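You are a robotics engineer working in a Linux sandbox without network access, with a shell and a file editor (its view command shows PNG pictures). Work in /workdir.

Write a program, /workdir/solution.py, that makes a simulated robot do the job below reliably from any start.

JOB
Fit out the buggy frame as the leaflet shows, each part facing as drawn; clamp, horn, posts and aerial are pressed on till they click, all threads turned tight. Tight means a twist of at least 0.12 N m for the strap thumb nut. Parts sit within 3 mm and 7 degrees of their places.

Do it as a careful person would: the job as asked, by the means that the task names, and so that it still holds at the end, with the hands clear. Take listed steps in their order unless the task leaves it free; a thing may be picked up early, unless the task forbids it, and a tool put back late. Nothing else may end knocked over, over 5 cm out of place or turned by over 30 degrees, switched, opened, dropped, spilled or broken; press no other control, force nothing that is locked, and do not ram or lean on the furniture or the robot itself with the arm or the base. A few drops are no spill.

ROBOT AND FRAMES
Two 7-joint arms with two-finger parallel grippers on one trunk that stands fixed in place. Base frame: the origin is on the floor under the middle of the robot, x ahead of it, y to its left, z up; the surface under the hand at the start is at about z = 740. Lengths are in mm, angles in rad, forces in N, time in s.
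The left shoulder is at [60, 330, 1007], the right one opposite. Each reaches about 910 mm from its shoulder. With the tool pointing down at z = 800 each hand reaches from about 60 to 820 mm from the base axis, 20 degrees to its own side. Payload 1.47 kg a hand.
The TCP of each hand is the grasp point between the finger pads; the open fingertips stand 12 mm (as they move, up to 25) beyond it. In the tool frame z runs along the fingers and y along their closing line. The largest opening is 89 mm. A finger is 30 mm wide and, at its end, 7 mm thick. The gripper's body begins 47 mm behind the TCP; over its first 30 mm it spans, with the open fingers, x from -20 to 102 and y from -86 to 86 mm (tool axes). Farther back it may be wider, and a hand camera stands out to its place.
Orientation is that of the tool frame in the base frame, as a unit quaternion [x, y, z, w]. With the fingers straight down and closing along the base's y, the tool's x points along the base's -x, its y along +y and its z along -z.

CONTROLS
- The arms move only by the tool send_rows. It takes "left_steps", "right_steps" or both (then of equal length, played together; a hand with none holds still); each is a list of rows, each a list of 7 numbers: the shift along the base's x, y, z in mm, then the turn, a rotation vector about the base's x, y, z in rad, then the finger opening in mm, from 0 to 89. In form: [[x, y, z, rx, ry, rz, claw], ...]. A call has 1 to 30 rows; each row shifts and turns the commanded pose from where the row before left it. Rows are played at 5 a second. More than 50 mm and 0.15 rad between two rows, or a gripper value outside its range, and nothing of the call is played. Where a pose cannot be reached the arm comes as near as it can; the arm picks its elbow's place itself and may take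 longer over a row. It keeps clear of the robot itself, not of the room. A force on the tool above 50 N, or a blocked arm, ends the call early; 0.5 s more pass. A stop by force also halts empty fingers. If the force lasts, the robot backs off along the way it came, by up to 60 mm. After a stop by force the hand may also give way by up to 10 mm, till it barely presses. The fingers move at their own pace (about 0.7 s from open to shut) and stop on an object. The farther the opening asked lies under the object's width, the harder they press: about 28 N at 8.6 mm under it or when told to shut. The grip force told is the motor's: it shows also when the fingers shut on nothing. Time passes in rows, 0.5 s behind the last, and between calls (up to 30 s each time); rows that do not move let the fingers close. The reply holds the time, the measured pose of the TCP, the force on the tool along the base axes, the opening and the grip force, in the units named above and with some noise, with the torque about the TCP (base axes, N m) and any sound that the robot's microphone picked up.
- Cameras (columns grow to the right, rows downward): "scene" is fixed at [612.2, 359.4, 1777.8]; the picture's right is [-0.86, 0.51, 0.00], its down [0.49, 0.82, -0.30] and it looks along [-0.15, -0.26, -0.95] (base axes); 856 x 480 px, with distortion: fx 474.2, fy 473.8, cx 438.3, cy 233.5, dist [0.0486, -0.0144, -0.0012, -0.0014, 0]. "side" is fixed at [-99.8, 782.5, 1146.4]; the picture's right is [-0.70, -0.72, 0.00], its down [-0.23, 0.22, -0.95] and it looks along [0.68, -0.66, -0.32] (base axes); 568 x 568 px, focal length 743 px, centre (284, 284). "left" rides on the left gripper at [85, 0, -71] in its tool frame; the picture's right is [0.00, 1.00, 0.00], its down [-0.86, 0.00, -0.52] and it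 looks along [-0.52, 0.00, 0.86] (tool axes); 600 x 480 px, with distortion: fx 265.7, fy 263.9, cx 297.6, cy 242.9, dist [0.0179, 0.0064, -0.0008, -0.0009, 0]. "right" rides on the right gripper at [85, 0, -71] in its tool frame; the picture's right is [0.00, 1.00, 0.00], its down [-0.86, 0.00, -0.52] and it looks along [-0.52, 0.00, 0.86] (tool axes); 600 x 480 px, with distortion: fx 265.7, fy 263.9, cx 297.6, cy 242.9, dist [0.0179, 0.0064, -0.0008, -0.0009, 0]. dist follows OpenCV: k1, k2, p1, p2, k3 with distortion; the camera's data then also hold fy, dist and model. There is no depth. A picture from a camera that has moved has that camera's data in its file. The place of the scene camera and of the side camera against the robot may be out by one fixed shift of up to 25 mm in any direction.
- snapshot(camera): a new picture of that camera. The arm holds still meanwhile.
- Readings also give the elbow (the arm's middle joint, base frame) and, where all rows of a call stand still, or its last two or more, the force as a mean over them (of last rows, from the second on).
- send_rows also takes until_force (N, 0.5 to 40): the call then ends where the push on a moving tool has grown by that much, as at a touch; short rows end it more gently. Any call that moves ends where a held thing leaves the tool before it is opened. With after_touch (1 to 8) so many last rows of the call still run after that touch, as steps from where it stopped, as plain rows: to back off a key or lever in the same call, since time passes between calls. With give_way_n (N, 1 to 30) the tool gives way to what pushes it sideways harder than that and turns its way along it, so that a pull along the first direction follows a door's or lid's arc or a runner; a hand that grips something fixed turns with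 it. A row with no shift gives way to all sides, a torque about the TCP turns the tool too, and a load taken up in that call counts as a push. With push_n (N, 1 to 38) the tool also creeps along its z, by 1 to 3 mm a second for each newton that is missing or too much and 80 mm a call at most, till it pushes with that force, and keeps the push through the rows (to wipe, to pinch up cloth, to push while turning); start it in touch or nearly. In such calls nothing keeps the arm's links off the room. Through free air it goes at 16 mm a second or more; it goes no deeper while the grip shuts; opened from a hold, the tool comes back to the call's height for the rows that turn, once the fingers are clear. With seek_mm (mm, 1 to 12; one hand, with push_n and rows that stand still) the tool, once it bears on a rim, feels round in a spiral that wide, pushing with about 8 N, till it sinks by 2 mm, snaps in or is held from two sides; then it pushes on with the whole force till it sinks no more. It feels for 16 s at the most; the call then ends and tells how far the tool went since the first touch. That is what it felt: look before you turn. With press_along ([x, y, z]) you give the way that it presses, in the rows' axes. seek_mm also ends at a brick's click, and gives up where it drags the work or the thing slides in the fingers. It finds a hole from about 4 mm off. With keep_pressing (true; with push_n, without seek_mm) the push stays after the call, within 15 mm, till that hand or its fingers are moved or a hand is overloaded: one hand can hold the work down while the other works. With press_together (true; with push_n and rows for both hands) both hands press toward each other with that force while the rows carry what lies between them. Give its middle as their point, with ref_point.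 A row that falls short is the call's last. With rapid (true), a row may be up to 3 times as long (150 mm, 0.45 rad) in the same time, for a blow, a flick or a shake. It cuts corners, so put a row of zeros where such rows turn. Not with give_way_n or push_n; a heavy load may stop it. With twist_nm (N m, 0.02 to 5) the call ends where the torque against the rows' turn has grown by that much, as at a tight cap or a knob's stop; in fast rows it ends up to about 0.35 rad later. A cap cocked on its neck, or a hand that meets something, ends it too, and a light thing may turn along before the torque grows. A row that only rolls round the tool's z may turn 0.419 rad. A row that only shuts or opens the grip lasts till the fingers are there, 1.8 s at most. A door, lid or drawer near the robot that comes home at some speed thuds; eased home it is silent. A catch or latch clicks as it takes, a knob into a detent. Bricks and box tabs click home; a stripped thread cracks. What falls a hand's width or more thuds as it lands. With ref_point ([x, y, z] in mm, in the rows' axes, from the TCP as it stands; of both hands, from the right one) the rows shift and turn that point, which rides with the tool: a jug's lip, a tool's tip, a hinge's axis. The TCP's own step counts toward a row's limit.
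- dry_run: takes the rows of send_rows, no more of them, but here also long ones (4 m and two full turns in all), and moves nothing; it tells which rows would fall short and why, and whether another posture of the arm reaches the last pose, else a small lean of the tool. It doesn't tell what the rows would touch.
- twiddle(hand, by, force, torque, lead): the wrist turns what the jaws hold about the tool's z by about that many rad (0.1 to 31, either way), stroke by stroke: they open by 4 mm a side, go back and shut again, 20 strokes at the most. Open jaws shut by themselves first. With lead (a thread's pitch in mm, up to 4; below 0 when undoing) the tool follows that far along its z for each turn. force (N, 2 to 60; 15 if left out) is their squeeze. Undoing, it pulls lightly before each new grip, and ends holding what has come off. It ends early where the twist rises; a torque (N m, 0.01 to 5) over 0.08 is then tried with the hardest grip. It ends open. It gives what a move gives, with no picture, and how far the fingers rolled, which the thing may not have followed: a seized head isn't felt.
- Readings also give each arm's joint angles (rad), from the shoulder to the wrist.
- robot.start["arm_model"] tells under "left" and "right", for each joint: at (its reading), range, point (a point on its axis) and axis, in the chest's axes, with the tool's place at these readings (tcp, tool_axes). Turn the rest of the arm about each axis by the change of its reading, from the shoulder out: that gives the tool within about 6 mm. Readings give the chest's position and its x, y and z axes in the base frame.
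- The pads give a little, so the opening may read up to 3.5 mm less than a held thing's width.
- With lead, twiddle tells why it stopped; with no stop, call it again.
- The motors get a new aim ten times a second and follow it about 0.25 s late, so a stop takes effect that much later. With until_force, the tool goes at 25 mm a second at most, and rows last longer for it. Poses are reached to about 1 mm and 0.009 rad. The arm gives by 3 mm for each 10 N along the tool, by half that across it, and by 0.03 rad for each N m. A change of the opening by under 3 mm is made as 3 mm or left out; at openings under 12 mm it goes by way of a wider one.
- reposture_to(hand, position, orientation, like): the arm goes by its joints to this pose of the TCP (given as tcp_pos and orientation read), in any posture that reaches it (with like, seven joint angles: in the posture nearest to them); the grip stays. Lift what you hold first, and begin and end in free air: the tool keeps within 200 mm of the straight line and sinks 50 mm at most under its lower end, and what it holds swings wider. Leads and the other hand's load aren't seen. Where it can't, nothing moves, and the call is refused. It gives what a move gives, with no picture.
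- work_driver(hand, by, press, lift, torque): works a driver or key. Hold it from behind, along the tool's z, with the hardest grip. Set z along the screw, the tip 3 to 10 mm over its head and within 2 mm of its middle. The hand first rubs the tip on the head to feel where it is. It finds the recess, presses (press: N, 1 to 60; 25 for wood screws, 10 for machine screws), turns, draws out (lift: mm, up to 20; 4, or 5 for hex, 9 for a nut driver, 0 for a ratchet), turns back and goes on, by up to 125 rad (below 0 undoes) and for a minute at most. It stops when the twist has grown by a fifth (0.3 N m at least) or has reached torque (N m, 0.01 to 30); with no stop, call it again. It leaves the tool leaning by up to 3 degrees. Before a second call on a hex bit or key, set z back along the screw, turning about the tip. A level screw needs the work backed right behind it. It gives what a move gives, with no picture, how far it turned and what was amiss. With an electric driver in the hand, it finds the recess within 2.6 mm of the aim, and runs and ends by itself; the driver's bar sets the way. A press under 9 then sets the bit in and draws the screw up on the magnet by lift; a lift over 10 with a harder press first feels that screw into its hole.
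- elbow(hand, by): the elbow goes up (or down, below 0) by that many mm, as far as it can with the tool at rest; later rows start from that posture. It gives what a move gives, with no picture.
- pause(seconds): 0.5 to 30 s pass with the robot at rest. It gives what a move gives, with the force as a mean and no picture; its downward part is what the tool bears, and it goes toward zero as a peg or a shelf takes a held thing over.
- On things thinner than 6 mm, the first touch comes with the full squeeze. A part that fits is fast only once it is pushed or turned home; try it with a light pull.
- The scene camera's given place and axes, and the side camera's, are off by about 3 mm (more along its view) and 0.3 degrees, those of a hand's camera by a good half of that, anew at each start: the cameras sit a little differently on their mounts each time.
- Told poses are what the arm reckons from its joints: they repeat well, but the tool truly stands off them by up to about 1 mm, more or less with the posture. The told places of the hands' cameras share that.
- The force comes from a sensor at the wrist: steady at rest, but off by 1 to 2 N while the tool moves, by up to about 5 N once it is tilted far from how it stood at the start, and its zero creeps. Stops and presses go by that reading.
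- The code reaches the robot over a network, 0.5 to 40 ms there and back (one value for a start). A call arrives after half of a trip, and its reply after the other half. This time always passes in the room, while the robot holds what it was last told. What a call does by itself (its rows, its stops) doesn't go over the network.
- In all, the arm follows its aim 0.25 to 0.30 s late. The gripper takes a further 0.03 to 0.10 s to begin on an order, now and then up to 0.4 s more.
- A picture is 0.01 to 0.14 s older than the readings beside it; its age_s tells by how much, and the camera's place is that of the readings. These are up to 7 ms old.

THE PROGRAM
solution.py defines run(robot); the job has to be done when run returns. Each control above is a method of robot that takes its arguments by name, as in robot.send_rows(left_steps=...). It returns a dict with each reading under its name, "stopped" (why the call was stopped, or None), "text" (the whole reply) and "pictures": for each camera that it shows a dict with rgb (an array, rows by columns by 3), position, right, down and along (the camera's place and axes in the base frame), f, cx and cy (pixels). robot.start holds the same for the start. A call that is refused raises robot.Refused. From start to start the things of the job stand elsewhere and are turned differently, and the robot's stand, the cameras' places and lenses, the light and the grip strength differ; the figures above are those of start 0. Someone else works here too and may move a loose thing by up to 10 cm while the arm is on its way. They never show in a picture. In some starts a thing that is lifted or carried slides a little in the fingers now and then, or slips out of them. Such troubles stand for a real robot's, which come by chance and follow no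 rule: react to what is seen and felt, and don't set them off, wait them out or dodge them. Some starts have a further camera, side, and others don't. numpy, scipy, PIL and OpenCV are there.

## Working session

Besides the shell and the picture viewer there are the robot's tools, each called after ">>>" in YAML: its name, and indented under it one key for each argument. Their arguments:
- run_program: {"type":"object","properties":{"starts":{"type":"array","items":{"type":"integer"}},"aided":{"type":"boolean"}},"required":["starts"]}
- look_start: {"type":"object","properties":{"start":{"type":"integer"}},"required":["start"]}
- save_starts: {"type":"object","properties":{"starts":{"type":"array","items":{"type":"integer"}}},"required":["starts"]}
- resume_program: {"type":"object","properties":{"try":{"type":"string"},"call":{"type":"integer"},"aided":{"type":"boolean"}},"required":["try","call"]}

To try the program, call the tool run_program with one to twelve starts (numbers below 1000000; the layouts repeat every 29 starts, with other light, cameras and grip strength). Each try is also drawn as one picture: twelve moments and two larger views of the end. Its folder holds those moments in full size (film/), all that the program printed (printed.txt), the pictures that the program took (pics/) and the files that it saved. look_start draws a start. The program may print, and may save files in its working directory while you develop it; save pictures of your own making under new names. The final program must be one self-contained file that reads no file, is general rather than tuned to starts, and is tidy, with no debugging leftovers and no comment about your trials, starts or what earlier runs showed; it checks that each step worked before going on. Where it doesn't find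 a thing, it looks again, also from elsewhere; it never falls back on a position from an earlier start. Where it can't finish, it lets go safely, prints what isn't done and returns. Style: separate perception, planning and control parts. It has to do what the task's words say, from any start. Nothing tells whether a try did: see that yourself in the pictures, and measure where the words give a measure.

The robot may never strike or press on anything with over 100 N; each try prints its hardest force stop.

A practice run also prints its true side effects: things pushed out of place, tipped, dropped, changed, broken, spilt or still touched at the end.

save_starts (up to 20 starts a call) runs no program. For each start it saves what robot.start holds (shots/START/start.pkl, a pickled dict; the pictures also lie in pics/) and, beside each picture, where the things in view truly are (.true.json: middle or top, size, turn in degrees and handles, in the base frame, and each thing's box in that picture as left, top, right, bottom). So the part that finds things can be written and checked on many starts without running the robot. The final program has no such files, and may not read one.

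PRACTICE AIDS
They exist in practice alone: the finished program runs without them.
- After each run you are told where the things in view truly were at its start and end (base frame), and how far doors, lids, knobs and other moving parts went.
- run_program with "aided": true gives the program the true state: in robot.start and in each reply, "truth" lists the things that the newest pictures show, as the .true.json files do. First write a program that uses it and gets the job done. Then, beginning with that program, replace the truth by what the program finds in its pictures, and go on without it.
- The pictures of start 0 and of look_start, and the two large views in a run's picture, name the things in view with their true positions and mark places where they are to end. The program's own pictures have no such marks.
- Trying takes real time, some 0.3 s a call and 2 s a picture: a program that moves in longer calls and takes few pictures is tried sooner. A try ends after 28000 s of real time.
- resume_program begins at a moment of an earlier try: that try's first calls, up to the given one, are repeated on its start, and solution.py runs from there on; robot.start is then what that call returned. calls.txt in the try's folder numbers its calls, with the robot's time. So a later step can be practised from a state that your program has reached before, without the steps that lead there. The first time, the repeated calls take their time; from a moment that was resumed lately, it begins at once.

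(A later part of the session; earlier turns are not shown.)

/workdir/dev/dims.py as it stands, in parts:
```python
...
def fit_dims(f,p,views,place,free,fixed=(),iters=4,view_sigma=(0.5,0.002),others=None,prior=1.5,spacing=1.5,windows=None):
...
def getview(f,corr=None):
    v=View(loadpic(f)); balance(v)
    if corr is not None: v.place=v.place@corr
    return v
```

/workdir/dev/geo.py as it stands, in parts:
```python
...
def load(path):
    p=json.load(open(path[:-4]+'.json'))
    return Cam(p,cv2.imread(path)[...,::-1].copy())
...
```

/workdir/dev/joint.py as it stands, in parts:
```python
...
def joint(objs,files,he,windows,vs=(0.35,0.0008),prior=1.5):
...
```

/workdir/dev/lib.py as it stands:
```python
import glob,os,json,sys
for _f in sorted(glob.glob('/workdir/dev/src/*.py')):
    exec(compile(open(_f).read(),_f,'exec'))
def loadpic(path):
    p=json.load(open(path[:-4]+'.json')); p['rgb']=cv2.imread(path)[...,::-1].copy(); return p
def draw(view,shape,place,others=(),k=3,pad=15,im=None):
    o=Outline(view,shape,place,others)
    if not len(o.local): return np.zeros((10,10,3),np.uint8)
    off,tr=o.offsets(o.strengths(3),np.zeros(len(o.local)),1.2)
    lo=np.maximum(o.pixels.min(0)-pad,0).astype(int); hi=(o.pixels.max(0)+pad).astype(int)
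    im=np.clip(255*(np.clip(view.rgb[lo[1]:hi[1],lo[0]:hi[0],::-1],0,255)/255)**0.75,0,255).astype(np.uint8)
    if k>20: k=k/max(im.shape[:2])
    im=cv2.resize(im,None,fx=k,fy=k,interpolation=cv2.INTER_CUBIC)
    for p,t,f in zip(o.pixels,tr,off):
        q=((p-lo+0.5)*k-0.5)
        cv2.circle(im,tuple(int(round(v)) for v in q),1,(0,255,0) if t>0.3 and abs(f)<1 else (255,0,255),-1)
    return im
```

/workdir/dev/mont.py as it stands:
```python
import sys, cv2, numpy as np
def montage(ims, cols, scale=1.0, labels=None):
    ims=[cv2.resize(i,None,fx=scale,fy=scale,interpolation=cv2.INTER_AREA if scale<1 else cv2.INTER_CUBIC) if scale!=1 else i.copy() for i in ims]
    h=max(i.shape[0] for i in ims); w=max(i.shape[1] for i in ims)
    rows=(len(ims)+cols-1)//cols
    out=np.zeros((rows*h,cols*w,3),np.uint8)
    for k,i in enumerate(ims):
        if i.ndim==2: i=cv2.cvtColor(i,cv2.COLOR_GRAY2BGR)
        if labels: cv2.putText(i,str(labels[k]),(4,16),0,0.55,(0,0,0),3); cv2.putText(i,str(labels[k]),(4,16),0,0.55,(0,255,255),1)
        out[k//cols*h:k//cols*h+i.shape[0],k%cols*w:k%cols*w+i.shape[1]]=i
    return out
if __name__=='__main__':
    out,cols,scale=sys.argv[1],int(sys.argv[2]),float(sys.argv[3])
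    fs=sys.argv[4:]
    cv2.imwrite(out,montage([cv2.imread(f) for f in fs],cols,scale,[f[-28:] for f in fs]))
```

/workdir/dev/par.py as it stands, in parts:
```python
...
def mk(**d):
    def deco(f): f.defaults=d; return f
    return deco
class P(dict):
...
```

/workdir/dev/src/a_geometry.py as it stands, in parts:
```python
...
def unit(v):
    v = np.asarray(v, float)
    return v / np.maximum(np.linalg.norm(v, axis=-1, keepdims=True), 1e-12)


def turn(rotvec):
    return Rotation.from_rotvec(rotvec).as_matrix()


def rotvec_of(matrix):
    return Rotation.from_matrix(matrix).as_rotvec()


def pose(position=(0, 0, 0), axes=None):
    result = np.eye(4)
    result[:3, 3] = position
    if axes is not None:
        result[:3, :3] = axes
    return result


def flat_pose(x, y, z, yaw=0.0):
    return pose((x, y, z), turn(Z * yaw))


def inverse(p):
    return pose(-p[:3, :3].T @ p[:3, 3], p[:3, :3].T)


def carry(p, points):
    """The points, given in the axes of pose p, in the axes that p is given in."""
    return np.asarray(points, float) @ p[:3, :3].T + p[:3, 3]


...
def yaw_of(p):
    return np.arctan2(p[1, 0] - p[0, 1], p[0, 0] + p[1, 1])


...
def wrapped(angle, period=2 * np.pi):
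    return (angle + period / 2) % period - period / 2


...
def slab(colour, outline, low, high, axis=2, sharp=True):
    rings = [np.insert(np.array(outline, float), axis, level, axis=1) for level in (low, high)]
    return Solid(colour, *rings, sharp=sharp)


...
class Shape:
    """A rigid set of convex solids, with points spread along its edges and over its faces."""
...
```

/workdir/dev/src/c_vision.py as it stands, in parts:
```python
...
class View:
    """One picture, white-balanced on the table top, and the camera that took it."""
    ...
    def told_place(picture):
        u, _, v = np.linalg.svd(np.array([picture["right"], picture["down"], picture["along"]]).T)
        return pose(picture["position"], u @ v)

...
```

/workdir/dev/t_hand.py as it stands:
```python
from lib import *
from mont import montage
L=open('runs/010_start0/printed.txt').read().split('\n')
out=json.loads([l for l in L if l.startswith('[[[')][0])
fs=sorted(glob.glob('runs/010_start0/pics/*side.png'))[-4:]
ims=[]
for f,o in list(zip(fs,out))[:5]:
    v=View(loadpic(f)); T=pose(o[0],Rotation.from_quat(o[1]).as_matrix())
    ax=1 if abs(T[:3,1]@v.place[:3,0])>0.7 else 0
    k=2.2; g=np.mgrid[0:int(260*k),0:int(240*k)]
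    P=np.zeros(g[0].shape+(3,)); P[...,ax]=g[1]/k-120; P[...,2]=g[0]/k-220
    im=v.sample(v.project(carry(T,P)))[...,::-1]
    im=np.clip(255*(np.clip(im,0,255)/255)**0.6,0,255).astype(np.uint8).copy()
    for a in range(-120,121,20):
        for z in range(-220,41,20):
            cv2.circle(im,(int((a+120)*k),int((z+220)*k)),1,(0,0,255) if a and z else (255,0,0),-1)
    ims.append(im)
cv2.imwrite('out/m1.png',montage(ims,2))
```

>>> run_program:
  starts: [0]
  aided: true

```text
start 0: the program ran to its end; ended at 16 s after 15 calls; force stops 0; side effects: none; picture: runs/010_start0/film.png
truly, at the start (base frame, mm): buggy motor middle [557.0, 420.0, 758.0], turned 94.0 degrees; speed controller middle [462.0, 416.0, 751.0], turned 44.0 degrees; receiver middle [356.0, 371.0, 749.0], turned -46.0 degrees; steering servo middle [397.0, -137.0, 762.0], turned -110.0 degrees; drive pack middle [393.0, 224.0, 751.0], turned 168.0 degrees; pack strap middle [453.0, 13.0, 749.0], turned -92.0 degrees; front buffer middle [470.0, 301.0, 749.0], turned -86.0 degrees; buffer brace middle [355.0, 111.0, 748.0], turned 163.0 degrees; short red damper stay middle [636.0, -145.0, 767.0], turned -87.0 degrees; tall blue damper stay middle [639.0, -201.0, 774.0], turned -87.0 degrees; motor clamp middle [740.0, 376.0, 748.0], turned 102.0 degrees; strap thumb nut middle [361.0, 15.0, 746.0], turned 72.0 degrees; body post middle [524.0, -149.0, 778.0], turned -87.0 degrees; strap thumb nut middle [771.0, -178.0, 746.0], turned -18.0 degrees; body post middle [527.0, -209.0, 778.0], turned -87.0 degrees; servo horn middle [397.0, -30.0, 746.0], turned 104.0 degrees
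truly, at the end (base frame, mm): buggy motor middle [557.0, 420.0, 758.0], turned 94.0 degrees; speed controller middle [462.0, 416.0, 751.0], turned 44.0 degrees; receiver middle [356.0, 371.0, 749.0], turned -46.0 degrees; steering servo middle [397.0, -137.0, 762.0], turned -110.0 degrees; drive pack middle [393.0, 224.0, 751.0], turned 168.0 degrees; pack strap middle [453.0, 13.0, 749.0], turned -92.0 degrees; front buffer middle [470.0, 301.0, 749.0], turned -86.0 degrees; buffer brace middle [355.0, 111.0, 748.0], turned 163.0 degrees; short red damper stay middle [636.0, -145.0, 767.0], turned -87.0 degrees; tall blue damper stay middle [639.0, -201.0, 774.0], turned -87.0 degrees; motor clamp middle [740.0, 376.0, 748.0], turned 102.0 degrees; strap thumb nut middle [361.0, 15.0, 746.0], turned 72.0 degrees; body post middle [524.0, -149.0, 778.0], turned -87.0 degrees; strap thumb nut middle [771.0, -178.0, 746.0], turned -18.0 degrees; body post middle [527.0, -209.0, 778.0], turned -87.0 degrees; servo horn middle [397.0, -30.0, 746.0], turned 104.0 degrees
[[[559.8, 399.9, 960.3], [0.259, 0.963, 0.022, -0.071], 88.8, [1.99, -1.196, -1.337, 1.677, -1.159, 1.895, -3.06]], [[559.7, 399.8, 960.4], [0.26, 0.963, 0.019, -0.072], 14.8, [1.991, -1.197, -1.339, 1.674, -1.155, 1.897, -3.061]], [[560.4, 399.8, 959.6], [-0.497, 0.864, 0.068, -0.037], 14.8, [1.962, -1.005, -1.48, 1.684, -1.0, 1.742, -1.562]], [[560.5, 400.0, 960.6], [0.963, -0.26, -0.073, -0.021], 44.8, [1.95, -0.754, -1.662, 1.714, -0.782, 1.555, -0.115]]]
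```

```bash
cd /workdir; sed -i 's/009_start0/010_start0/g; s/\[-6:\]/[-4:]/; /f==fs\[1\]/d; s/k=2.5/k=2.2/' dev/t_hand.py; python3 dev/t_hand.py
```

```text
(no output)
```

View /workdir/out/m1.png

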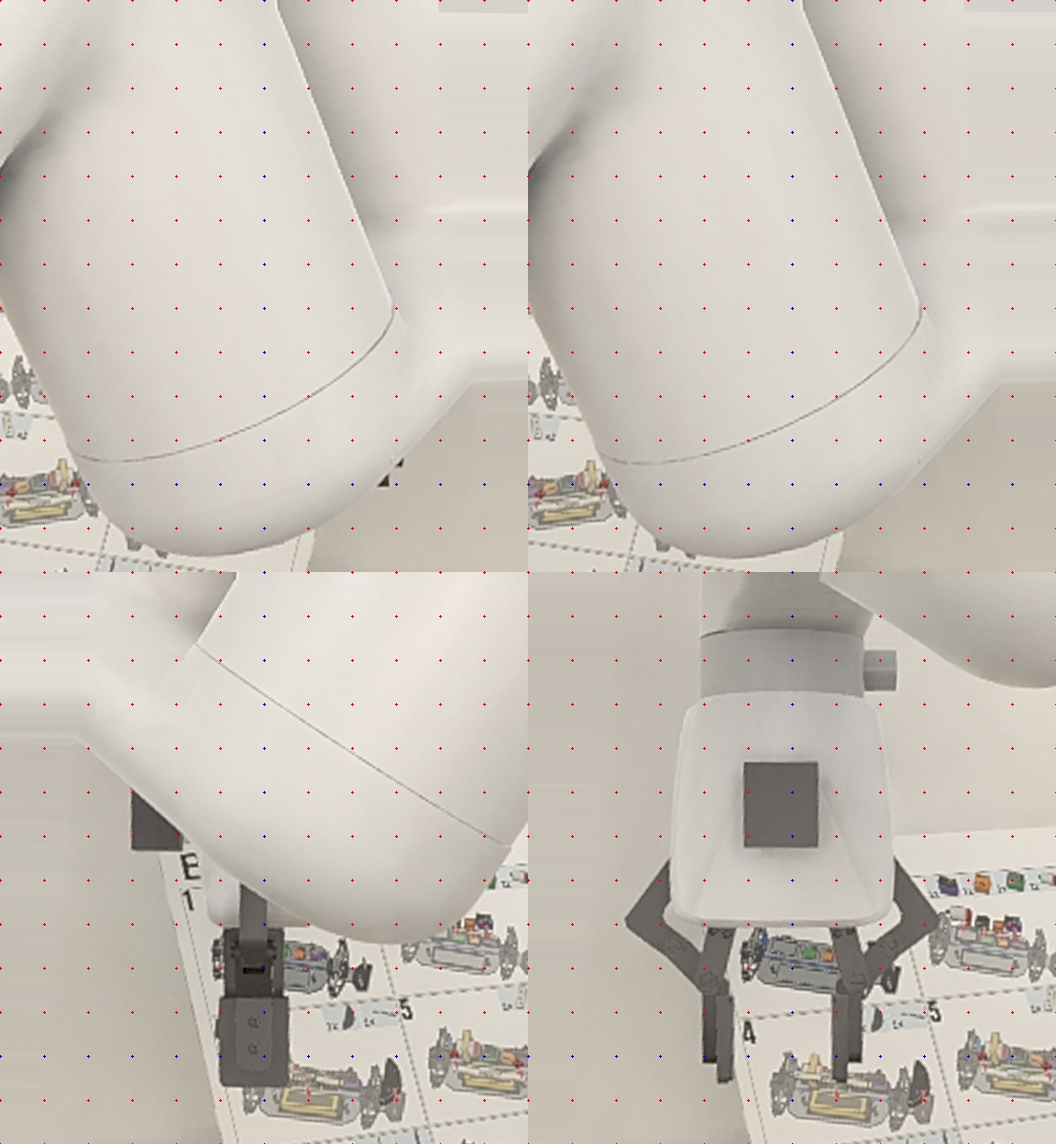

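```bash
cd /workdir
cat > dev/t1.py <<'EOF'
from lib import *
from mont import montage
ims=[]
for f in ('007_left','014_left','028_right','041_right'):
    im=cv2.imread(f'runs/007_start0/pics/{f}.png')[240:480,110:490]
    im=(255*(im/255)**0.5).astype(np.uint8)
    ims.append(cv2.resize(im,None,fx=1.6,fy=1.6,interpolation=cv2.INTER_CUBIC))
cv2.imwrite('out/m1.png',montage(ims,2))
EOF
python3 dev/t1.py
```

```text
(no output)
```

View /workdir/out/m1.png

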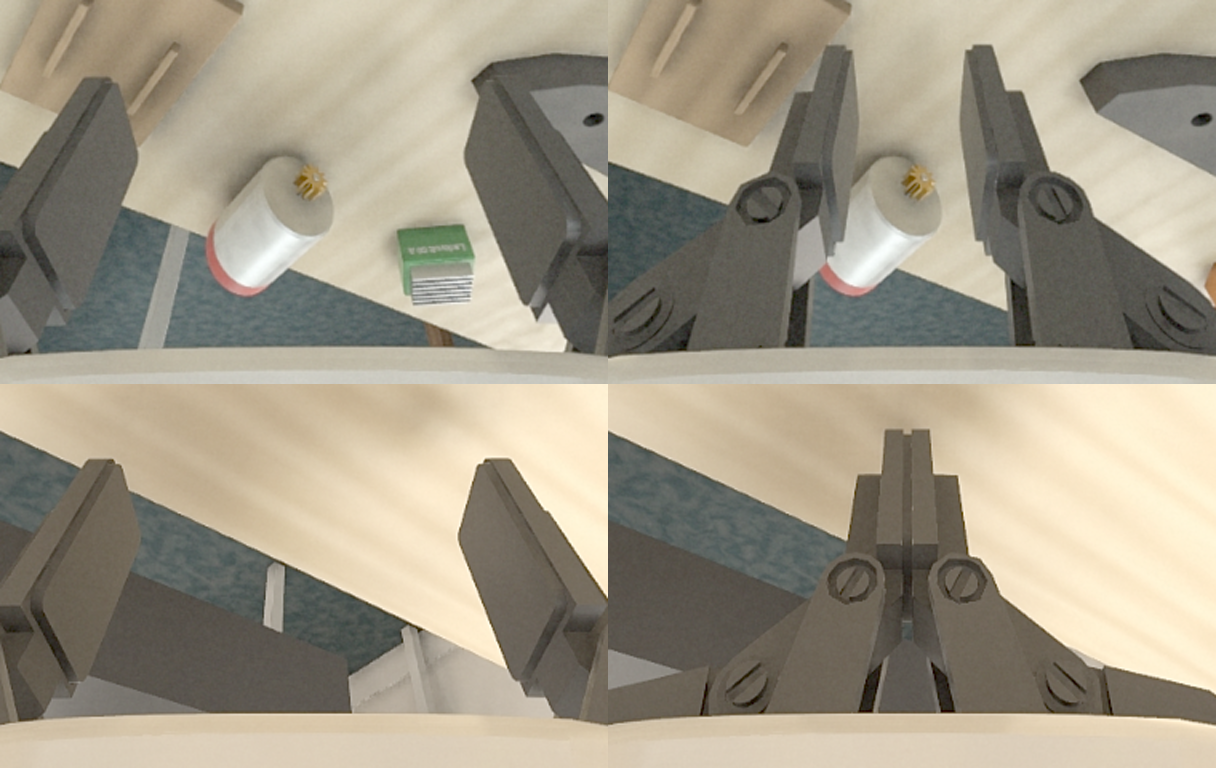

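```bash
cd /workdir; cat runs/007_start0/pics/007_left.json | head -c 700; echo; cat > dev/t1.py <<'EOF'
from lib import *
import pickle
np.set_printoptions(suppress=True,linewidth=200,precision=4)
for s in range(0,29,3):
    st=pickle.load(open(f'shots/{s}/start.pkl','rb'))
    for h in ('left','right'):
        T=pose(st[h+'_tcp_pos'],Rotation.from_quat(st[h+'_orientation']).as_matrix()); p=st['pictures'][h]
        M=inverse(T)@View.told_place(p)
        print(s,h,M[:3,3].round(1),M[:3,2],round(p['f']),round(p['cx']),round(p['cy']),p['rgb'].shape,np.round(st[h+'_tcp_pos']),np.round(st[h+'_joint angles'],2), st['arm_model'][h]['point'][0], st['chest position'])
EOF
python3 dev/t1.py
```

```text
{"position": [651.8, 271.3, 871.3], "right": [-0.8079, -0.5894, 0.0032], "down": [-0.5026, 0.6917, 0.5187], "along": [-0.3079, 0.4174, -0.8549], "f": 265.7, "cx": 297.6, "cy": 242.9, "fy": 263.9, "dist": [0.0179, 0.0064, -0.0008, -0.0009, 0], "model": "radial", "age_s": 0.041}
0 left [ 83.9  -0.9 -72.4] [-0.5168  0.0007  0.8561] 266 298 243 (480, 600, 3) [456. 278. 992.] [ 1.25 -0.48 -0.96  2.21 -0.41  1.25 -2.66] [60.0, 330.0, 0.0] [-0.1, 0.1, 1007.0]
0 right [ 84.7   0.6 -70.3] [-0.5169 -0.0002  0.856 ] 266 298 243 (480, 600, 3) [ 451. -101.  985.] [ 0.46 -0.06  0.07  2.06  0.    1.14 -2.62] [60.0, -330.0, 0.0] [-0.1, 0.1, 1007.0]
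3 left [ 84.1   0.5 -72.7] [-0.5189  0.0006  0.8549] 266 298 243 (480, 600, 3) [ 396.  239. 1086.] [ 1.21 -0.61 -0.67  2.1  -0.37  1.54 -2.5 ] [60.0, 330.0, 0.0] [0.2, 0.1, 1006.9]
3 right [ 85.6   0.3 -70.3] [-0.5187 -0.0004  0.8549] 266 298 243 (480, 600, 3) [ 510. -240.  979.] [ 1.85 -0.64 -1.38  2.01 -0.64  1.33 -2.45] [60.0, -330.0, 0.0] [0.2, 0.1, 1006.9]
6 left [ 85.6  -0.9 -72.2] [-0.5161 -0.0009  0.8565] 266 298 243 (480, 600, 3) [ 430.  170. 1074.] [ 0.69 -0.26 -0.24  2.   -0.06  1.4  -2.68] [60.0, 330.0, 0.0] [0.0, -0.0, 1007.0]
6 right [ 84.9  -0.5 -70. ] [-0.5177 -0.0007  0.8556] 266 298 243 (480, 600, 3) [ 452. -667. 1052.] [-0.22  0.14 -0.54  1.65  0.08  1.37  2.38] [60.0, -330.0, 0.0] [0.0, -0.0, 1007.0]
9 left [ 83.9  -0.3 -73. ] [-0.5167  0.0002  0.8562] 266 298 243 (480, 600, 3) [438. 152. 989.] [ 0.69 -0.19 -0.23  2.18 -0.05  1.15 -2.66] [60.0, 330.0, 0.0] [0.2, 0.1, 1006.9]
9 right [ 84.7   0.8 -70.2] [-0.5173 -0.0004  0.8558] 266 298 243 (480, 600, 3) [ 438. -306.  996.] [-1.15 -0.68  0.98  2.25  0.56  1.35  2.71] [60.0, -330.0, 0.0] [0.2, 0.1, 1006.9]
12 left [ 86.    1.1 -72.9] [-0.5168  0.0019  0.8561] 266 298 243 (480, 600, 3) [ 390.   39. 1070.] [ 0.7  -0.13  0.03  1.89  0.    1.38 -2.42] [60.0, 330.0, 0.0] [-0.0, -0.1, 1006.9]
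12 right [ 85.7  -0.4 -69.7] [-0.5172  0.0006  0.8559] 266 298 243 (480, 600, 3) [ 471. -390. 1060.] [-1.11 -0.34  0.82  2.    0.25  1.39  2.78] [60.0, -330.0, 0.0] [-0.0, -0.1, 1006.9]
15 left [ 85.1  -1.1 -72.2] [-0.5187  0.0002  0.855 ] 266 298 243 (480, 600, 3) [ 416.  204. 1084.] [ 1.25 -0.48 -0.7   2.04 -0.3   1.49 -2.51] [60.0, 330.0, 0.0] [-0.2, -0.0, 1007.1]
15 right [ 84.5  -0.  -70.4] [-0.5178  0.0004  0.8555] 266 298 243 (480, 600, 3) [ 429. -172. 1004.] [ 1.16 -0.33 -0.67  2.19 -0.22  1.22 -2.55] [60.0, -330.0, 0.0] [-0.2, -0.0, 1007.1]
18 left [ 85.5  -1.1 -72.5] [-0.5181 -0.0001  0.8553] 266 298 243 (480, 600, 3) [453.  96. 998.] [ 0.48 -0.06  0.06  2.02  0.    1.18 -2.61] [60.0, 330.0, 0.0] [-0.1, 0.1, 1007.0]
18 right [ 84.4  -0.5 -70.5] [-0.517   0.0002  0.856 ] 266 298 243 (480, 600, 3) [ 390. -250. 1088.] [ 1.32 -0.72 -0.73  2.11 -0.45  1.61 -2.43] [60.0, -330.0, 0.0] [-0.1, 0.1, 1007.0]
21 left [ 86.8   0.6 -73. ] [-0.5172 -0.0002  0.8559] 266 298 243 (480, 600, 3) [ 453.   95. 1047.] [ 0.48 -0.07  0.05  1.89  0.    1.32 -2.61] [60.0, 330.0, 0.0] [-0.1, 0.1, 1006.9]
21 right [ 85.5  -0.6 -70.4] [-0.5166 -0.0004  0.8562] 266 298 243 (480, 600, 3) [ 406. -222. 1081.] [ 1.36 -0.62 -0.77  2.08 -0.42  1.54 -2.43] [60.0, -330.0, 0.0] [-0.1, 0.1, 1006.9]
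24 left [ 85.4  -1.  -72.3] [-0.5177 -0.0001  0.8555] 266 298 243 (480, 600, 3) [ 439.  148. 1044.] [ 0.7  -0.2  -0.23  2.03 -0.05  1.31 -2.65] [60.0, 330.0, 0.0] [-0.0, 0.1, 1007.0]
24 right [ 84.1  -0.4 -70.3] [-0.5174  0.0002  0.8558] 266 298 243 (480, 600, 3) [ 375. -270. 1070.] [ 1.25 -0.8  -0.7   2.21 -0.48  1.59 -2.44] [60.0, -330.0, 0.0] [-0.0, 0.1, 1007.0]
27 left [ 85.1  -1.7 -72.9] [-0.5173  0.0004  0.8558] 266 298 243 (480, 600, 3) [ 461.   38. 1000.] [ 0.44  0.07  0.2   1.86 -0.01  1.21 -2.5 ] [60.0, 330.0, 0.0] [-0.1, -0.0, 1007.1]
27 right [ 84.3  -0.1 -70.1] [-0.5158 -0.0008  0.8567] 266 298 243 (480, 600, 3) [ 422. -440. 1066.] [-1.23 -0.5   0.73  2.09  0.33  1.44  2.54] [60.0, -330.0, 0.0] [-0.1, -0.0, 1007.1]
```

```bash
cd /workdir; cat > dev/t_finger.py <<'EOF'
from dims import *
import pickle
np.set_printoptions(suppress=True,linewidth=200,precision=4)
st=pickle.load(open('shots/0/start.pkl','rb'))
he={'left':[0.2,-0.64,4.77,0.0014,-0.0005,0.0039],'right':[0.25,0.58,0.6,-0.0011,-0.0011,0.0022]}
@par.mk(a=15.5,c=1.5,y0=1.8,y1=6.8,t=0,pa=14,pc=1.5,pt=-0.8,py=0,ba=9,by=13.5,bt=-9)
def finger(p):
    def out(a,t,c): return [(-a,-38),(a,-38),(a,t-c),(a-c,t),(c-a,t),(-a,t-c)]
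    return [slab('finger',out(p.a,p.t,p.c),p.y0,p.y1,axis=1),slab('finger',out(p.pa,p.pt,p.pc),p.py,p.y0,axis=1),box('finger',-p.ba,p.ba,p.y1,p.by,-45,p.bt)]
links=Shape([slab('finger',[(4,-36),(18,-36),(52,-70),(52,-80),(-5,-80),(-3,-45)],-19,19,axis=0,sharp=False)],10)
def tip(g): return np.sqrt(55**2-(g-8.95)**2)-29.6
res={}
for h,fs in (('left',(7,10,14,17,20)),('right',(28,31,35,38,41))):
    am=st['arm_model'][h]; T=pose(st[h+'_tcp_pos'],Rotation.from_quat(st[h+'_orientation']).as_matrix())
    ch=pose(st['chest position'],np.array(st['chest axes']).T); T2=ch@pose(am['tcp'],np.array(am['tool_axes']).T)
    print((inverse(T)@T2)[:3,3],rotvec_of((inverse(T)@T2)[:3,:3]))
    M=inverse(T)@View.told_place(st['pictures'][h])@pose(he[h][:3],turn(he[h][3:]))
    views=[]
    for f,o in zip(fs,(88.8,59.9,30,10,0)):
        for s in (0,1):
            v=getview(f'runs/007_start0/pics/{f:03d}_{h}.png'); F=flat_pose(0,0,0,np.pi*s)@pose((0,o/2,tip(o/2))); v.place=inverse(F)@M; v.o=o
            v.others=[(links,np.eye(4)),(Shape(finger(par.P(finger.defaults))),inverse(F)@flat_pose(0,0,0,np.pi*(1-s))@pose((0,o/2,tip(o/2))))]; views.append(v)
    p,pl,pls,per=fit_dims(finger,finger.defaults,views,np.eye(4),(0,0,0,0,0,0),view_sigma=(0.5,0.0001),others=[v.others for v in views],iters=6,spacing=1)
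    print(per[:,:3].round(2))
    sh=Shape(finger(par.P(p)),1)
    res[h]=[draw(v,sh,q,v.others,k=280) for v,q in zip(views,pls)]
cv2.imwrite('out/m1.png',montage(res['left'][:6]+res['right'][4:],6))
EOF
python3 dev/t_finger.py
```

```text
[ 0.111  -0.0175  0.1   ] [-0.0007  0.0001 -0.0002]
finger pos [-0. -0. -0.] yaw 0.0 med 0.07 a=15.91 c=2.56? y0=1.75 y1=6.55 t=-0.75? pa=14.51 pc=1.83? pt=-1.89 py=-0.26 ba=7.89 by=13.46 bt=-9.32?
[[ 0.02 -0.61  0.2 ]
 [-0.07  0.59  0.01]
 [-0.   -0.56  0.15]
 [-0.1   0.7  -0.08]
 [-0.01 -0.48 -0.  ]
 [-0.07  0.82 -0.13]
 [-0.05 -0.37  0.02]
 [-0.04  0.91 -0.08]
 [-0.13 -1.18  0.  ]
 [ 0.06  0.11 -0.05]]
[ 0.0596 -0.0193  0.    ] [-0.0002  0.0003  0.0007]
finger pos [ 0. -0. -0.] yaw 0.0 med 0.06 a=15.94 c=2.34? y0=1.74 y1=6.64 t=-0.66? pa=14.38 pc=1.53? pt=-1.73 py=-0.24 ba=7.89 by=13.58 bt=-8.93?
[[ 0.07  0.27  0.04]
 [-0.01 -0.17  0.19]
 [ 0.09  0.32 -0.01]
 [-0.06 -0.14  0.09]
 [ 0.09  0.41 -0.07]
 [-0.02 -0.05 -0.04]
 [ 0.02  0.5  -0.01]
 [-0.    0.01  0.01]
 [-0.06 -0.34 -0.03]
 [ 0.1  -0.85 -0.01]]
```

```bash
cd /workdir; cat > dev/t1.py <<'EOF'
from dims import *
from geo import load
import pickle
O,files,places,he=pickle.load(open('out/joint.pkl','rb'))
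def best(c,n=3):
    c=np.array(c,float); sc=[]
    for f,p in zip(files,places):
        d=c-p[:3,3]; q=d@p[:3,:3]
        if q[2]>0 and abs(q[0]/q[2])<0.5 and -0.6<q[1]/q[2]<0.1: sc.append((abs(np.linalg.norm(d)-200),f,p))
    return sorted(sc,key=lambda a:a[0])[:n]
ims=[]
for c,n in (([580,-178,750],2),([740,376,748],1),([640,370,748],1)):
    for _,f,p in best(c,n):
        print(f); ims.append(cv2.imread(f)[:380])
cv2.imwrite('out/m1.png',montage(ims,2))
EOF
python3 dev/t1.py
```

```text
runs/006_start0/pics/229_right.png
runs/006_start0/pics/222_right.png
runs/006_start0/pics/122_left.png
runs/006_start0/pics/006_left.png
```

View /workdir/out/m1.png

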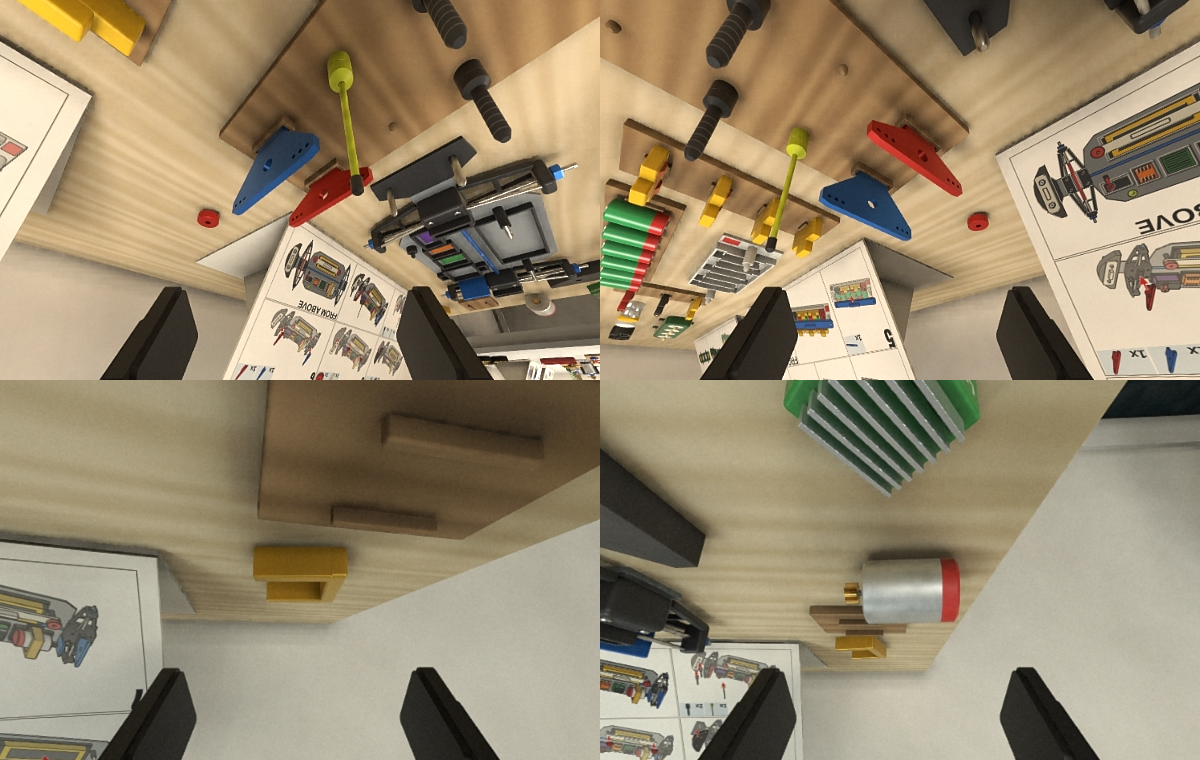

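```bash
cd /workdir
cat > dev/src/e_planning.py <<'EOF'
# ======================================================================================
# Planning
# ======================================================================================

DOWN = np.diag([-1.0, 1.0, -1.0])


def tool_pose(position, yaw, lean=(0, 0, 0)):
    """A pose of the tool: turned by yaw from straight down, then leant by a rotation vector."""
    return pose(position, turn(lean) @ turn(Z * yaw) @ DOWN)


def lean_and_yaw(tool):
    across = np.cross(-Z, tool[:3, 2])
    lean = unit(across) * np.arccos(np.clip(-tool[2, 2], -1, 1))
    return lean, yaw_of(turn(-lean) @ tool[:3, :3] @ DOWN)


class Arm:
    """The kinematics of one arm, in the postures that keep its elbow up."""

    def __init__(self, start, side):
        model = start["arm_model"][side]
        chest = pose(start["chest position"], np.array(start["chest axes"]).T)
        self.at = np.array(model["at"])
        self.low, self.high = (np.array(model["range"]) + [0.12, -0.12]).T
        self.points = carry(chest, model["point"])
        self.axes = unit(np.array(model["axis"]) @ chest[:3, :3].T)
        self.tool = chest @ pose(model["tcp"], np.array(model["tool_axes"]).T)
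        self.shoulder = self.points[0]
        self.sense = np.sign(self.axes[0, 2])

    def forward(self, angles):
        """For many postures the tool's pose, and a point on each joint's axis and that axis."""
        moved = np.tile(np.eye(4), (len(angles), 1, 1))
        points, axes = [], []
        for point, axis, by in zip(self.points, self.axes, (angles - self.at).T):
            points.append(moved[:, :3, :3] @ point + moved[:, :3, 3])
            axes.append(moved[:, :3, :3] @ axis)
            step = np.tile(np.eye(4), (len(angles), 1, 1))
            step[:, :3, :3] = turn(np.outer(by, axis))
            step[:, :3, 3] = point - step[:, :3, :3] @ point
            moved = moved @ step
        return moved @ self.tool, np.stack(points, 1), np.stack(axes, 1)

    def bearing(self, tools):
        """The direction from the shoulder to the wrist."""
        wrist = tools[..., :3, 3] - 250 * tools[..., :3, 2] - self.shoulder
        return np.arctan2(wrist[..., 1], wrist[..., 0])

    def solve(self, tools):
        """For many poses of the tool: the joint angles, the joints' places, and if they serve."""
        angles = np.tile([0, 0.1, 0, 1.7, 0, 1.2, 0], (len(tools), 1)).astype(float)
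        angles[:, 0] = self.sense * self.bearing(tools)
        facing = np.arctan2(tools[:, 0, 1], -tools[:, 1, 1])
        angles[:, 6] = angles[:, 0] - self.sense * facing
        free = [0, 1, 3, 4, 5, 6]
        for _ in range(16):
            reached, points, axes = self.forward(angles)
            miss = np.hstack([tools[:, :3, 3] - reached[:, :3, 3],
                              300 * rotvec_of(tools[:, :3, :3] @ reached[:, :3, :3].transpose(0, 2, 1))])
            rates = np.dstack([np.cross(axes, reached[:, None, :3, 3] - points), 300 * axes])[:, free]
            step = np.linalg.solve(rates @ rates.transpose(0, 2, 1) + 100 * np.eye(6),
                                   rates @ miss[..., None])[..., 0]
            angles[:, free] += step / np.maximum(np.abs(step).max(1, keepdims=True) / 0.5, 1)
        angles[:, 6] = wrapped(angles[:, 6])
        good = ((np.abs(miss).max(1) < 0.5) & np.all((angles > self.low) & (angles < self.high), 1)
                & (angles[:, 3] < 2.9) & (angles[:, 5] > 0.3) & (np.abs(angles[:, 4]) < 2.0)
                & (np.linalg.norm(points[:, 5] - self.shoulder, axis=1) < self.span))
        return angles, points, good
EOF
cat > dev/t1.py <<'EOF'
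from lib import *
import pickle,time
np.set_printoptions(suppress=True,linewidth=200,precision=2)
st=pickle.load(open('shots/0/start.pkl','rb'))
am,ql,qr,LOG=pickle.load(open('runs/007_start0/log.pkl','rb'))
A={s:Arm(st,s) for s in ('left','right')}
for a in A.values():
    a.span=1e4
    q=np.zeros((300,7)); q[:,3]=np.linspace(0,3.1,300); T,P,_=a.forward(q); d=np.linalg.norm(P[:,5]-a.shoulder,axis=1); print(d.max(),q[d.argmax(),3],d[::30])
for s,p0,R0,p1,R1,q,p,quat,c in LOG[20:]:
    a=A[s]; T=pose(p,Rotation.from_quat(quat).as_matrix()); F=a.forward(np.array([q]))[0][0]
    qq,pts,ok=a.solve(T[None]); print(s,np.array(q),'|',qq[0],ok[0],round(np.linalg.norm(F[:3,3]-p),2),np.round(np.linalg.norm(p1-p),1))
EOF
python3 dev/t1.py
```

```text
648.926604347004 0.4043478260869566 [636.11 648.3  644.95 626.14 592.34 544.38 483.46 411.14 329.34 240.46]
648.8250843091172 0.4043478260869566 [636.   648.19 644.85 626.04 592.25 544.3  483.4  411.09 329.29 240.43]
right [ 0.5  -0.14 -0.3   2.79 -0.09  0.49 -0.36] | [ 0.22 -0.13  0.    2.79 -0.    0.49 -0.42] True 0.67 1.7
right [ 0.5  -0.14 -0.3   2.79 -0.09  0.49 -0.36] | [ 0.22 -0.13  0.    2.79 -0.    0.49 -0.42] True 0.67 1.7
right [ 0.5  -0.14 -0.3   2.79 -0.09  0.49 -0.36] | [ 0.22 -0.13  0.    2.79 -0.    0.49 -0.42] True 0.67 1.7
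right [ 0.5  -0.14 -0.3   2.79 -0.09  0.49 -0.36] | [ 0.22 -0.13  0.    2.79 -0.    0.49 -0.42] True 0.67 1.7
right [ 0.5  -0.14 -0.3   2.79 -0.09  0.49 -0.36] | [ 0.22 -0.13  0.    2.79 -0.    0.49 -0.42] True 0.67 1.7
right [ 0.5  -0.14 -0.3   2.79 -0.09  0.49 -0.36] | [ 0.22 -0.13  0.    2.79 -0.    0.49 -0.42] True 0.67 1.7
right [ 0.86 -0.34 -0.73  2.34 -0.26  1.07 -2.86] | [ 0.07 -0.25  0.    2.35 -0.    1.04 -3.07] False 0.27 2.1
right [ 0.91 -0.06 -0.81  2.43  1.19  1.07 -2.26] | [ 0.09 -0.04  0.    2.42  1.21  1.11 -2.27] True 0.27 2.2
left [ 2.01 -0.48 -1.37  2.14 -0.52  1.16 -2.25] | [ 0.49 -0.07  0.    2.17 -0.    1.04 -2.65] True 0.27 2.0
left [ 2.01 -0.48 -1.36  2.14 -0.52  1.16 -2.25] | [ 0.5  -0.07  0.    2.17 -0.01  1.04 -2.64] True 0.43 0.5
left [ 1.72 -0.18 -1.18  2.16 -0.19  1.06 -0.93] | [ 0.49 -0.07  0.    2.17  0.    1.04 -1.08] True 0.85 0.7
left [ 1.72 -0.18 -1.18  2.16 -0.19  1.06 -0.93] | [ 0.49 -0.07  0.    2.17  0.    1.04 -1.08] True 0.66 0.6
left [ 1.72 -0.18 -1.18  2.16 -0.19  1.06 -0.93] | [ 0.49 -0.07  0.    2.17  0.    1.04 -1.08] True 0.66 0.6
left [ 1.72 -0.18 -1.18  2.16 -0.19  1.06 -0.93] | [ 0.49 -0.07  0.    2.17  0.    1.04 -1.08] True 0.66 0.6
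left [ 1.72 -0.18 -1.18  2.16 -0.19  1.06 -0.93] | [ 0.49 -0.07  0.    2.17  0.    1.04 -1.08] True 0.66 0.6
left [ 1.72 -0.18 -1.18  2.16 -0.19  1.06 -0.93] | [ 0.49 -0.07  0.    2.17  0.    1.04 -1.08] True 0.66 0.6
left [ 1.48 -0.12 -0.96  2.17 -0.11  1.04  0.55] | [ 0.49 -0.07  0.    2.17  0.    1.04  0.46] True 0.38 0.5
left [ 1.48 -0.12 -0.96  2.17 -0.11  1.04  0.55] | [ 0.49 -0.07  0.    2.17  0.    1.04  0.46] True 0.29 0.4
left [ 1.61 -0.49 -1.16  2.26 -0.49  1.15 -0.92] | [ 0.32 -0.18  0.    2.28 -0.    1.04 -1.32] True 0.41 0.7
right [ 0.78 -0.43 -0.79  2.08 -0.31  1.39 -3.05] | [-0.18 -0.29  0.    2.09 -0.    1.34  2.96] False 0.81 2.7
left [ 1.68  0.51 -1.07  1.83  0.37  1.42 -0.62] | [ 0.77  0.28  0.    1.85 -0.02  1.35 -0.31] True 0.53 1.4
left [ 2.19  0.49 -1.88  2.41  0.13  0.5  -0.4 ] | [ 0.35 -0.14  0.    2.37 -0.71  0.63  0.2 ] True 0.74 0.9
left [ 2.56  1.12 -2.23  2.8   0.56  1.2   0.53] | [ 0.38 -0.71  0.    2.82 -0.33  1.1   1.3 ] True 0.47 1.3
left [ 1.86  0.62 -1.33  1.91  0.53  1.22  0.28] | [ 0.74  0.21  0.    1.93 -0.1   1.1   0.74] True 0.84 2.0
left [ 2.    0.56 -2.22  2.39  0.32  1.11 -0.02] | [-0.1  -0.32  0.    2.39 -0.17  1.08  0.4 ] True 0.47 1.7
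left [ 2.27  1.   -1.84  2.25  0.95  1.15  1.18] | [ 0.71 -0.13  0.    2.31 -0.25  0.8   2.04] True 0.61 2.7
left [ 1.28  0.64 -1.51  2.1   0.84  0.89  0.48] | [-0.07  0.09  0.    2.16 -0.06  0.65  1.1 ] True 0.58 1.4
left [ 2.13  0.85 -2.05  2.35  0.96  1.42  1.15] | [ 0.36 -0.31  0.    2.42  0.25  0.96  1.71] True 0.61 2.1
left [ 1.69  0.56 -1.57  2.38  0.47  0.39 -0.35] | [ 0.09 -0.01  0.    2.35 -0.78  0.48  0.56] True 0.77 2.5
left [ 2.93  1.13 -2.41  2.92  0.99  0.87 -1.03] | [ 0.48 -0.9   0.    3.   -0.04  0.54 -0.32] False 0.93 2.3
left [ 2.45  0.61 -1.92  2.29  0.8   1.18 -1.09] | [ 0.7  -0.17  0.    2.34  0.19  0.9  -0.62] True 0.65 2.4
left [ 0.89  0.81 -0.9   1.28  0.53  1.57 -2.39] | [ 0.33  0.63  0.    1.31 -0.02  1.47 -2.07] True 0.96 3.0
left [ 0.75  0.78 -0.84  1.23  0.46  1.65 -2.68] | [ 0.24  0.63  0.    1.25 -0.02  1.57 -2.4 ] True 0.45 1.6
left [ 1.73  0.63 -1.84  2.23  0.58  1.3  -1.28] | [ 0.07 -0.12  0.    2.27 -0.01  1.13 -0.77] True 0.68 2.0
```

```bash
cd /workdir; python3 - <<'EOF'
s=open('dev/src/e_planning.py').read()
s=s.replace("< self.span))","< 640))")
s+='''
    def winding(self, start, angles, goal, goal_angles):
        """The change of yaw from start to goal that keeps the last joint within its range."""
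        rough = (self.sense * (angles[6] - goal_angles[6])
                 + wrapped(self.bearing(goal) - self.bearing(start)))
        return rough + wrapped(lean_and_yaw(goal)[1] - lean_and_yaw(start)[1] - rough)


def between(start, goal, winding=None, step=40.0):
    """Poses of the tool, one for each row, that lead evenly from start to goal."""
    (lean, yaw), (last_lean, last_yaw) = lean_and_yaw(start), lean_and_yaw(goal)
    winding = wrapped(last_yaw - yaw) if winding is None else winding
    shift, tilt = goal[:3, 3] - start[:3, 3], last_lean - lean
    swing = np.hypot(winding, np.linalg.norm(tilt)) + 0.5 * np.linalg.norm(tilt)
    count = int(max(np.linalg.norm(shift) / step, swing / 0.14)) + 1
    return [tool_pose(start[:3, 3] + k * shift, yaw + k * winding, lean + k * tilt)
            for k in np.arange(1, count + 1) / count]
'''
open('dev/src/e_planning.py','w').write(s)
EOF
cat > solution.py <<'EOF'
import sys; sys.path.insert(0,'/workdir/dev')
from lib import *
import pickle
class H:
    def __init__(s,robot,side):
        s.robot,s.side=robot,side; s.arm=Arm(robot.start,side); s.read(robot.start); s.claw=89
    def read(s,r):
        s.pose=pose(r[s.side+'_tcp_pos'],Rotation.from_quat(r[s.side+'_orientation']).as_matrix()); s.angles=np.array(r[s.side+'_joint angles']); s.opening=r[s.side+'_opening']; s.r=r
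    def move(s,tools,claw=None,**kw):
        s.claw=s.claw if claw is None else claw
        rows=[list(b[:3,3]-a[:3,3])+list(rotvec_of(b[:3,:3]@a[:3,:3].T))+[s.claw] for a,b in zip([s.pose]+tools,tools)]
        for i in range(0,len(rows),30): s.read(s.robot.send_rows(**{s.side+'_steps':rows[i:i+30]},**kw))
    def go(s,goal,claw=None):
        q,_,ok=s.arm.solve(goal[None]); w=s.arm.winding(s.pose,s.angles,goal,q[0])
        s.move(between(s.pose,goal,w)+[goal],claw)
        e=np.linalg.norm(s.pose[:3,3]-goal[:3,3])
        if e>3 or not ok[0] or s.r['stopped']: print('short',s.side,ok,e,s.r['stopped'],s.angles,q[0].round(2))
def run(robot):
    hands={k:H(robot,k) for k in ('left','right')}; log=[]
    def park(h,sg): return tool_pose((300,sg*500,1040),np.pi)
    hands['right'].go(park(hands['right'],-1))
    for side,sg,ys in (('left',1,(130,400)),('right',-1,(-140,-410))):
        h=hands[side]
        rows=[(340,960,0),(480,990,0.15),(590,1040,0.42)]
        plan=[(y,r) for r in rows for y in (ys if r is not rows[1] else ys[::-1])]
        for k,(y,(x,z,lean)) in enumerate(plan):
            h.go(tool_pose((x,y,z),np.pi,(0,-lean,0)),(89,89,60,60,25,25)[k])
            p=robot.snapshot(camera=side)['pictures'][side]
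            log.append((side,p,h.pose,h.opening,h.angles))
        h.go(park(h,sg),89)
    st={k:v for k,v in robot.start.items()}
    st['pictures']={k:v for k,v in st['pictures'].items() if k in hands}
    pickle.dump((st,log),open('survey.pkl','wb'))
EOF
```

```text
(no output)
```

>>> run_program:
  starts: [0,6]
  aided: true

```text
start 0: the program ran to its end; ended at 41 s after 27 calls; force stops 0; side effects: none; picture: runs/011_start0/film.png
truly, at the start (base frame, mm): buggy motor middle [557.0, 420.0, 758.0], turned 94.0 degrees; speed controller middle [462.0, 416.0, 751.0], turned 44.0 degrees; receiver middle [356.0, 371.0, 749.0], turned -46.0 degrees; steering servo middle [397.0, -137.0, 762.0], turned -110.0 degrees; drive pack middle [393.0, 224.0, 751.0], turned 168.0 degrees; pack strap middle [453.0, 13.0, 749.0], turned -92.0 degrees; front buffer middle [470.0, 301.0, 749.0], turned -86.0 degrees; buffer brace middle [355.0, 111.0, 748.0], turned 163.0 degrees; short red damper stay middle [636.0, -145.0, 767.0], turned -87.0 degrees; tall blue damper stay middle [639.0, -201.0, 774.0], turned -87.0 degrees; motor clamp middle [740.0, 376.0, 748.0], turned 102.0 degrees; strap thumb nut middle [361.0, 15.0, 746.0], turned 72.0 degrees; body post middle [524.0, -149.0, 778.0], turned -87.0 degrees; strap thumb nut middle [771.0, -178.0, 746.0], turned -18.0 degrees; body post middle [527.0, -209.0, 778.0], turned -87.0 degrees; servo horn middle [397.0, -30.0, 746.0], turned 104.0 degrees
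truly, at the end (base frame, mm): buggy motor middle [557.0, 420.0, 758.0], turned 94.0 degrees; speed controller middle [462.0, 416.0, 751.0], turned 44.0 degrees; receiver middle [356.0, 371.0, 749.0], turned -46.0 degrees; steering servo middle [397.0, -137.0, 762.0], turned -110.0 degrees; drive pack middle [393.0, 224.0, 751.0], turned 168.0 degrees; pack strap middle [453.0, 13.0, 749.0], turned -92.0 degrees; front buffer middle [470.0, 301.0, 749.0], turned -86.0 degrees; buffer brace middle [355.0, 111.0, 748.0], turned 163.0 degrees; short red damper stay middle [636.0, -145.0, 767.0], turned -87.0 degrees; tall blue damper stay middle [639.0, -201.0, 774.0], turned -87.0 degrees; motor clamp middle [740.0, 376.0, 748.0], turned 102.0 degrees; strap thumb nut middle [361.0, 15.0, 746.0], turned 72.0 degrees; body post middle [524.0, -149.0, 778.0], turned -87.0 degrees; strap thumb nut middle [771.0, -178.0, 746.0], turned -18.0 degrees; body post middle [527.0, -209.0, 778.0], turned -87.0 degrees; servo horn middle [397.0, -30.0, 746.0], turned 104.0 degrees

start 6: the program ran to its end; ended at 39 s after 27 calls; force stops 0; side effects: none; picture: runs/011_start6/film.png
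truly, at the start (base frame, mm): buggy motor middle [766.0, 420.0, 760.0], turned -108.0 degrees; speed controller middle [453.0, 297.0, 751.0], turned 101.0 degrees; receiver middle [483.0, -31.0, 749.0], turned -170.0 degrees; steering servo middle [414.0, 46.0, 762.0], turned -90.0 degrees; drive pack middle [482.0, 82.0, 751.0], turned -94.0 degrees; pack strap middle [390.0, -269.0, 749.0], turned 97.0 degrees; front buffer middle [601.0, 364.0, 749.0], turned 111.0 degrees; buffer brace middle [471.0, -113.0, 748.0], turned -135.0 degrees; short red damper stay middle [807.0, -220.0, 767.0], turned -89.0 degrees; tall blue damper stay middle [809.0, -276.0, 774.0], turned -89.0 degrees; motor clamp middle [631.0, 270.0, 748.0], turned 51.0 degrees; strap thumb nut middle [579.0, -198.0, 746.0], turned -25.0 degrees; body post middle [695.0, -221.0, 778.0], turned -89.0 degrees; strap thumb nut middle [402.0, -107.0, 746.0], turned 90.0 degrees; body post middle [697.0, -281.0, 778.0], turned -89.0 degrees; servo horn middle [518.0, -174.0, 746.0], turned 68.0 degrees
truly, at the end (base frame, mm): buggy motor middle [766.0, 420.0, 760.0], turned -108.0 degrees; speed controller middle [453.0, 297.0, 751.0], turned 101.0 degrees; receiver middle [483.0, -31.0, 749.0], turned -170.0 degrees; steering servo middle [414.0, 46.0, 762.0], turned -90.0 degrees; drive pack middle [482.0, 82.0, 751.0], turned -94.0 degrees; pack strap middle [390.0, -269.0, 749.0], turned 97.0 degrees; front buffer middle [601.0, 364.0, 749.0], turned 111.0 degrees; buffer brace middle [471.0, -113.0, 748.0], turned -135.0 degrees; short red damper stay middle [807.0, -220.0, 767.0], turned -89.0 degrees; tall blue damper stay middle [809.0, -276.0, 774.0], turned -89.0 degrees; motor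 clamp middle [631.0, 270.0, 748.0], turned 51.0 degrees; strap thumb nut middle [579.0, -198.0, 746.0], turned -25.0 degrees; body post middle [695.0, -221.0, 778.0], turned -89.0 degrees; strap thumb nut middle [402.0, -107.0, 746.0], turned 90.0 degrees; body post middle [697.0, -281.0, 778.0], turned -89.0 degrees; servo horn middle [518.0, -174.0, 746.0], turned 68.0 degrees
```

```bash
cd /workdir; python3 dev/mont.py out/m1.png 4 0.6 $(ls runs/011_start6/pics/*.png | tail -n 12)
```

```text
(no output)
```

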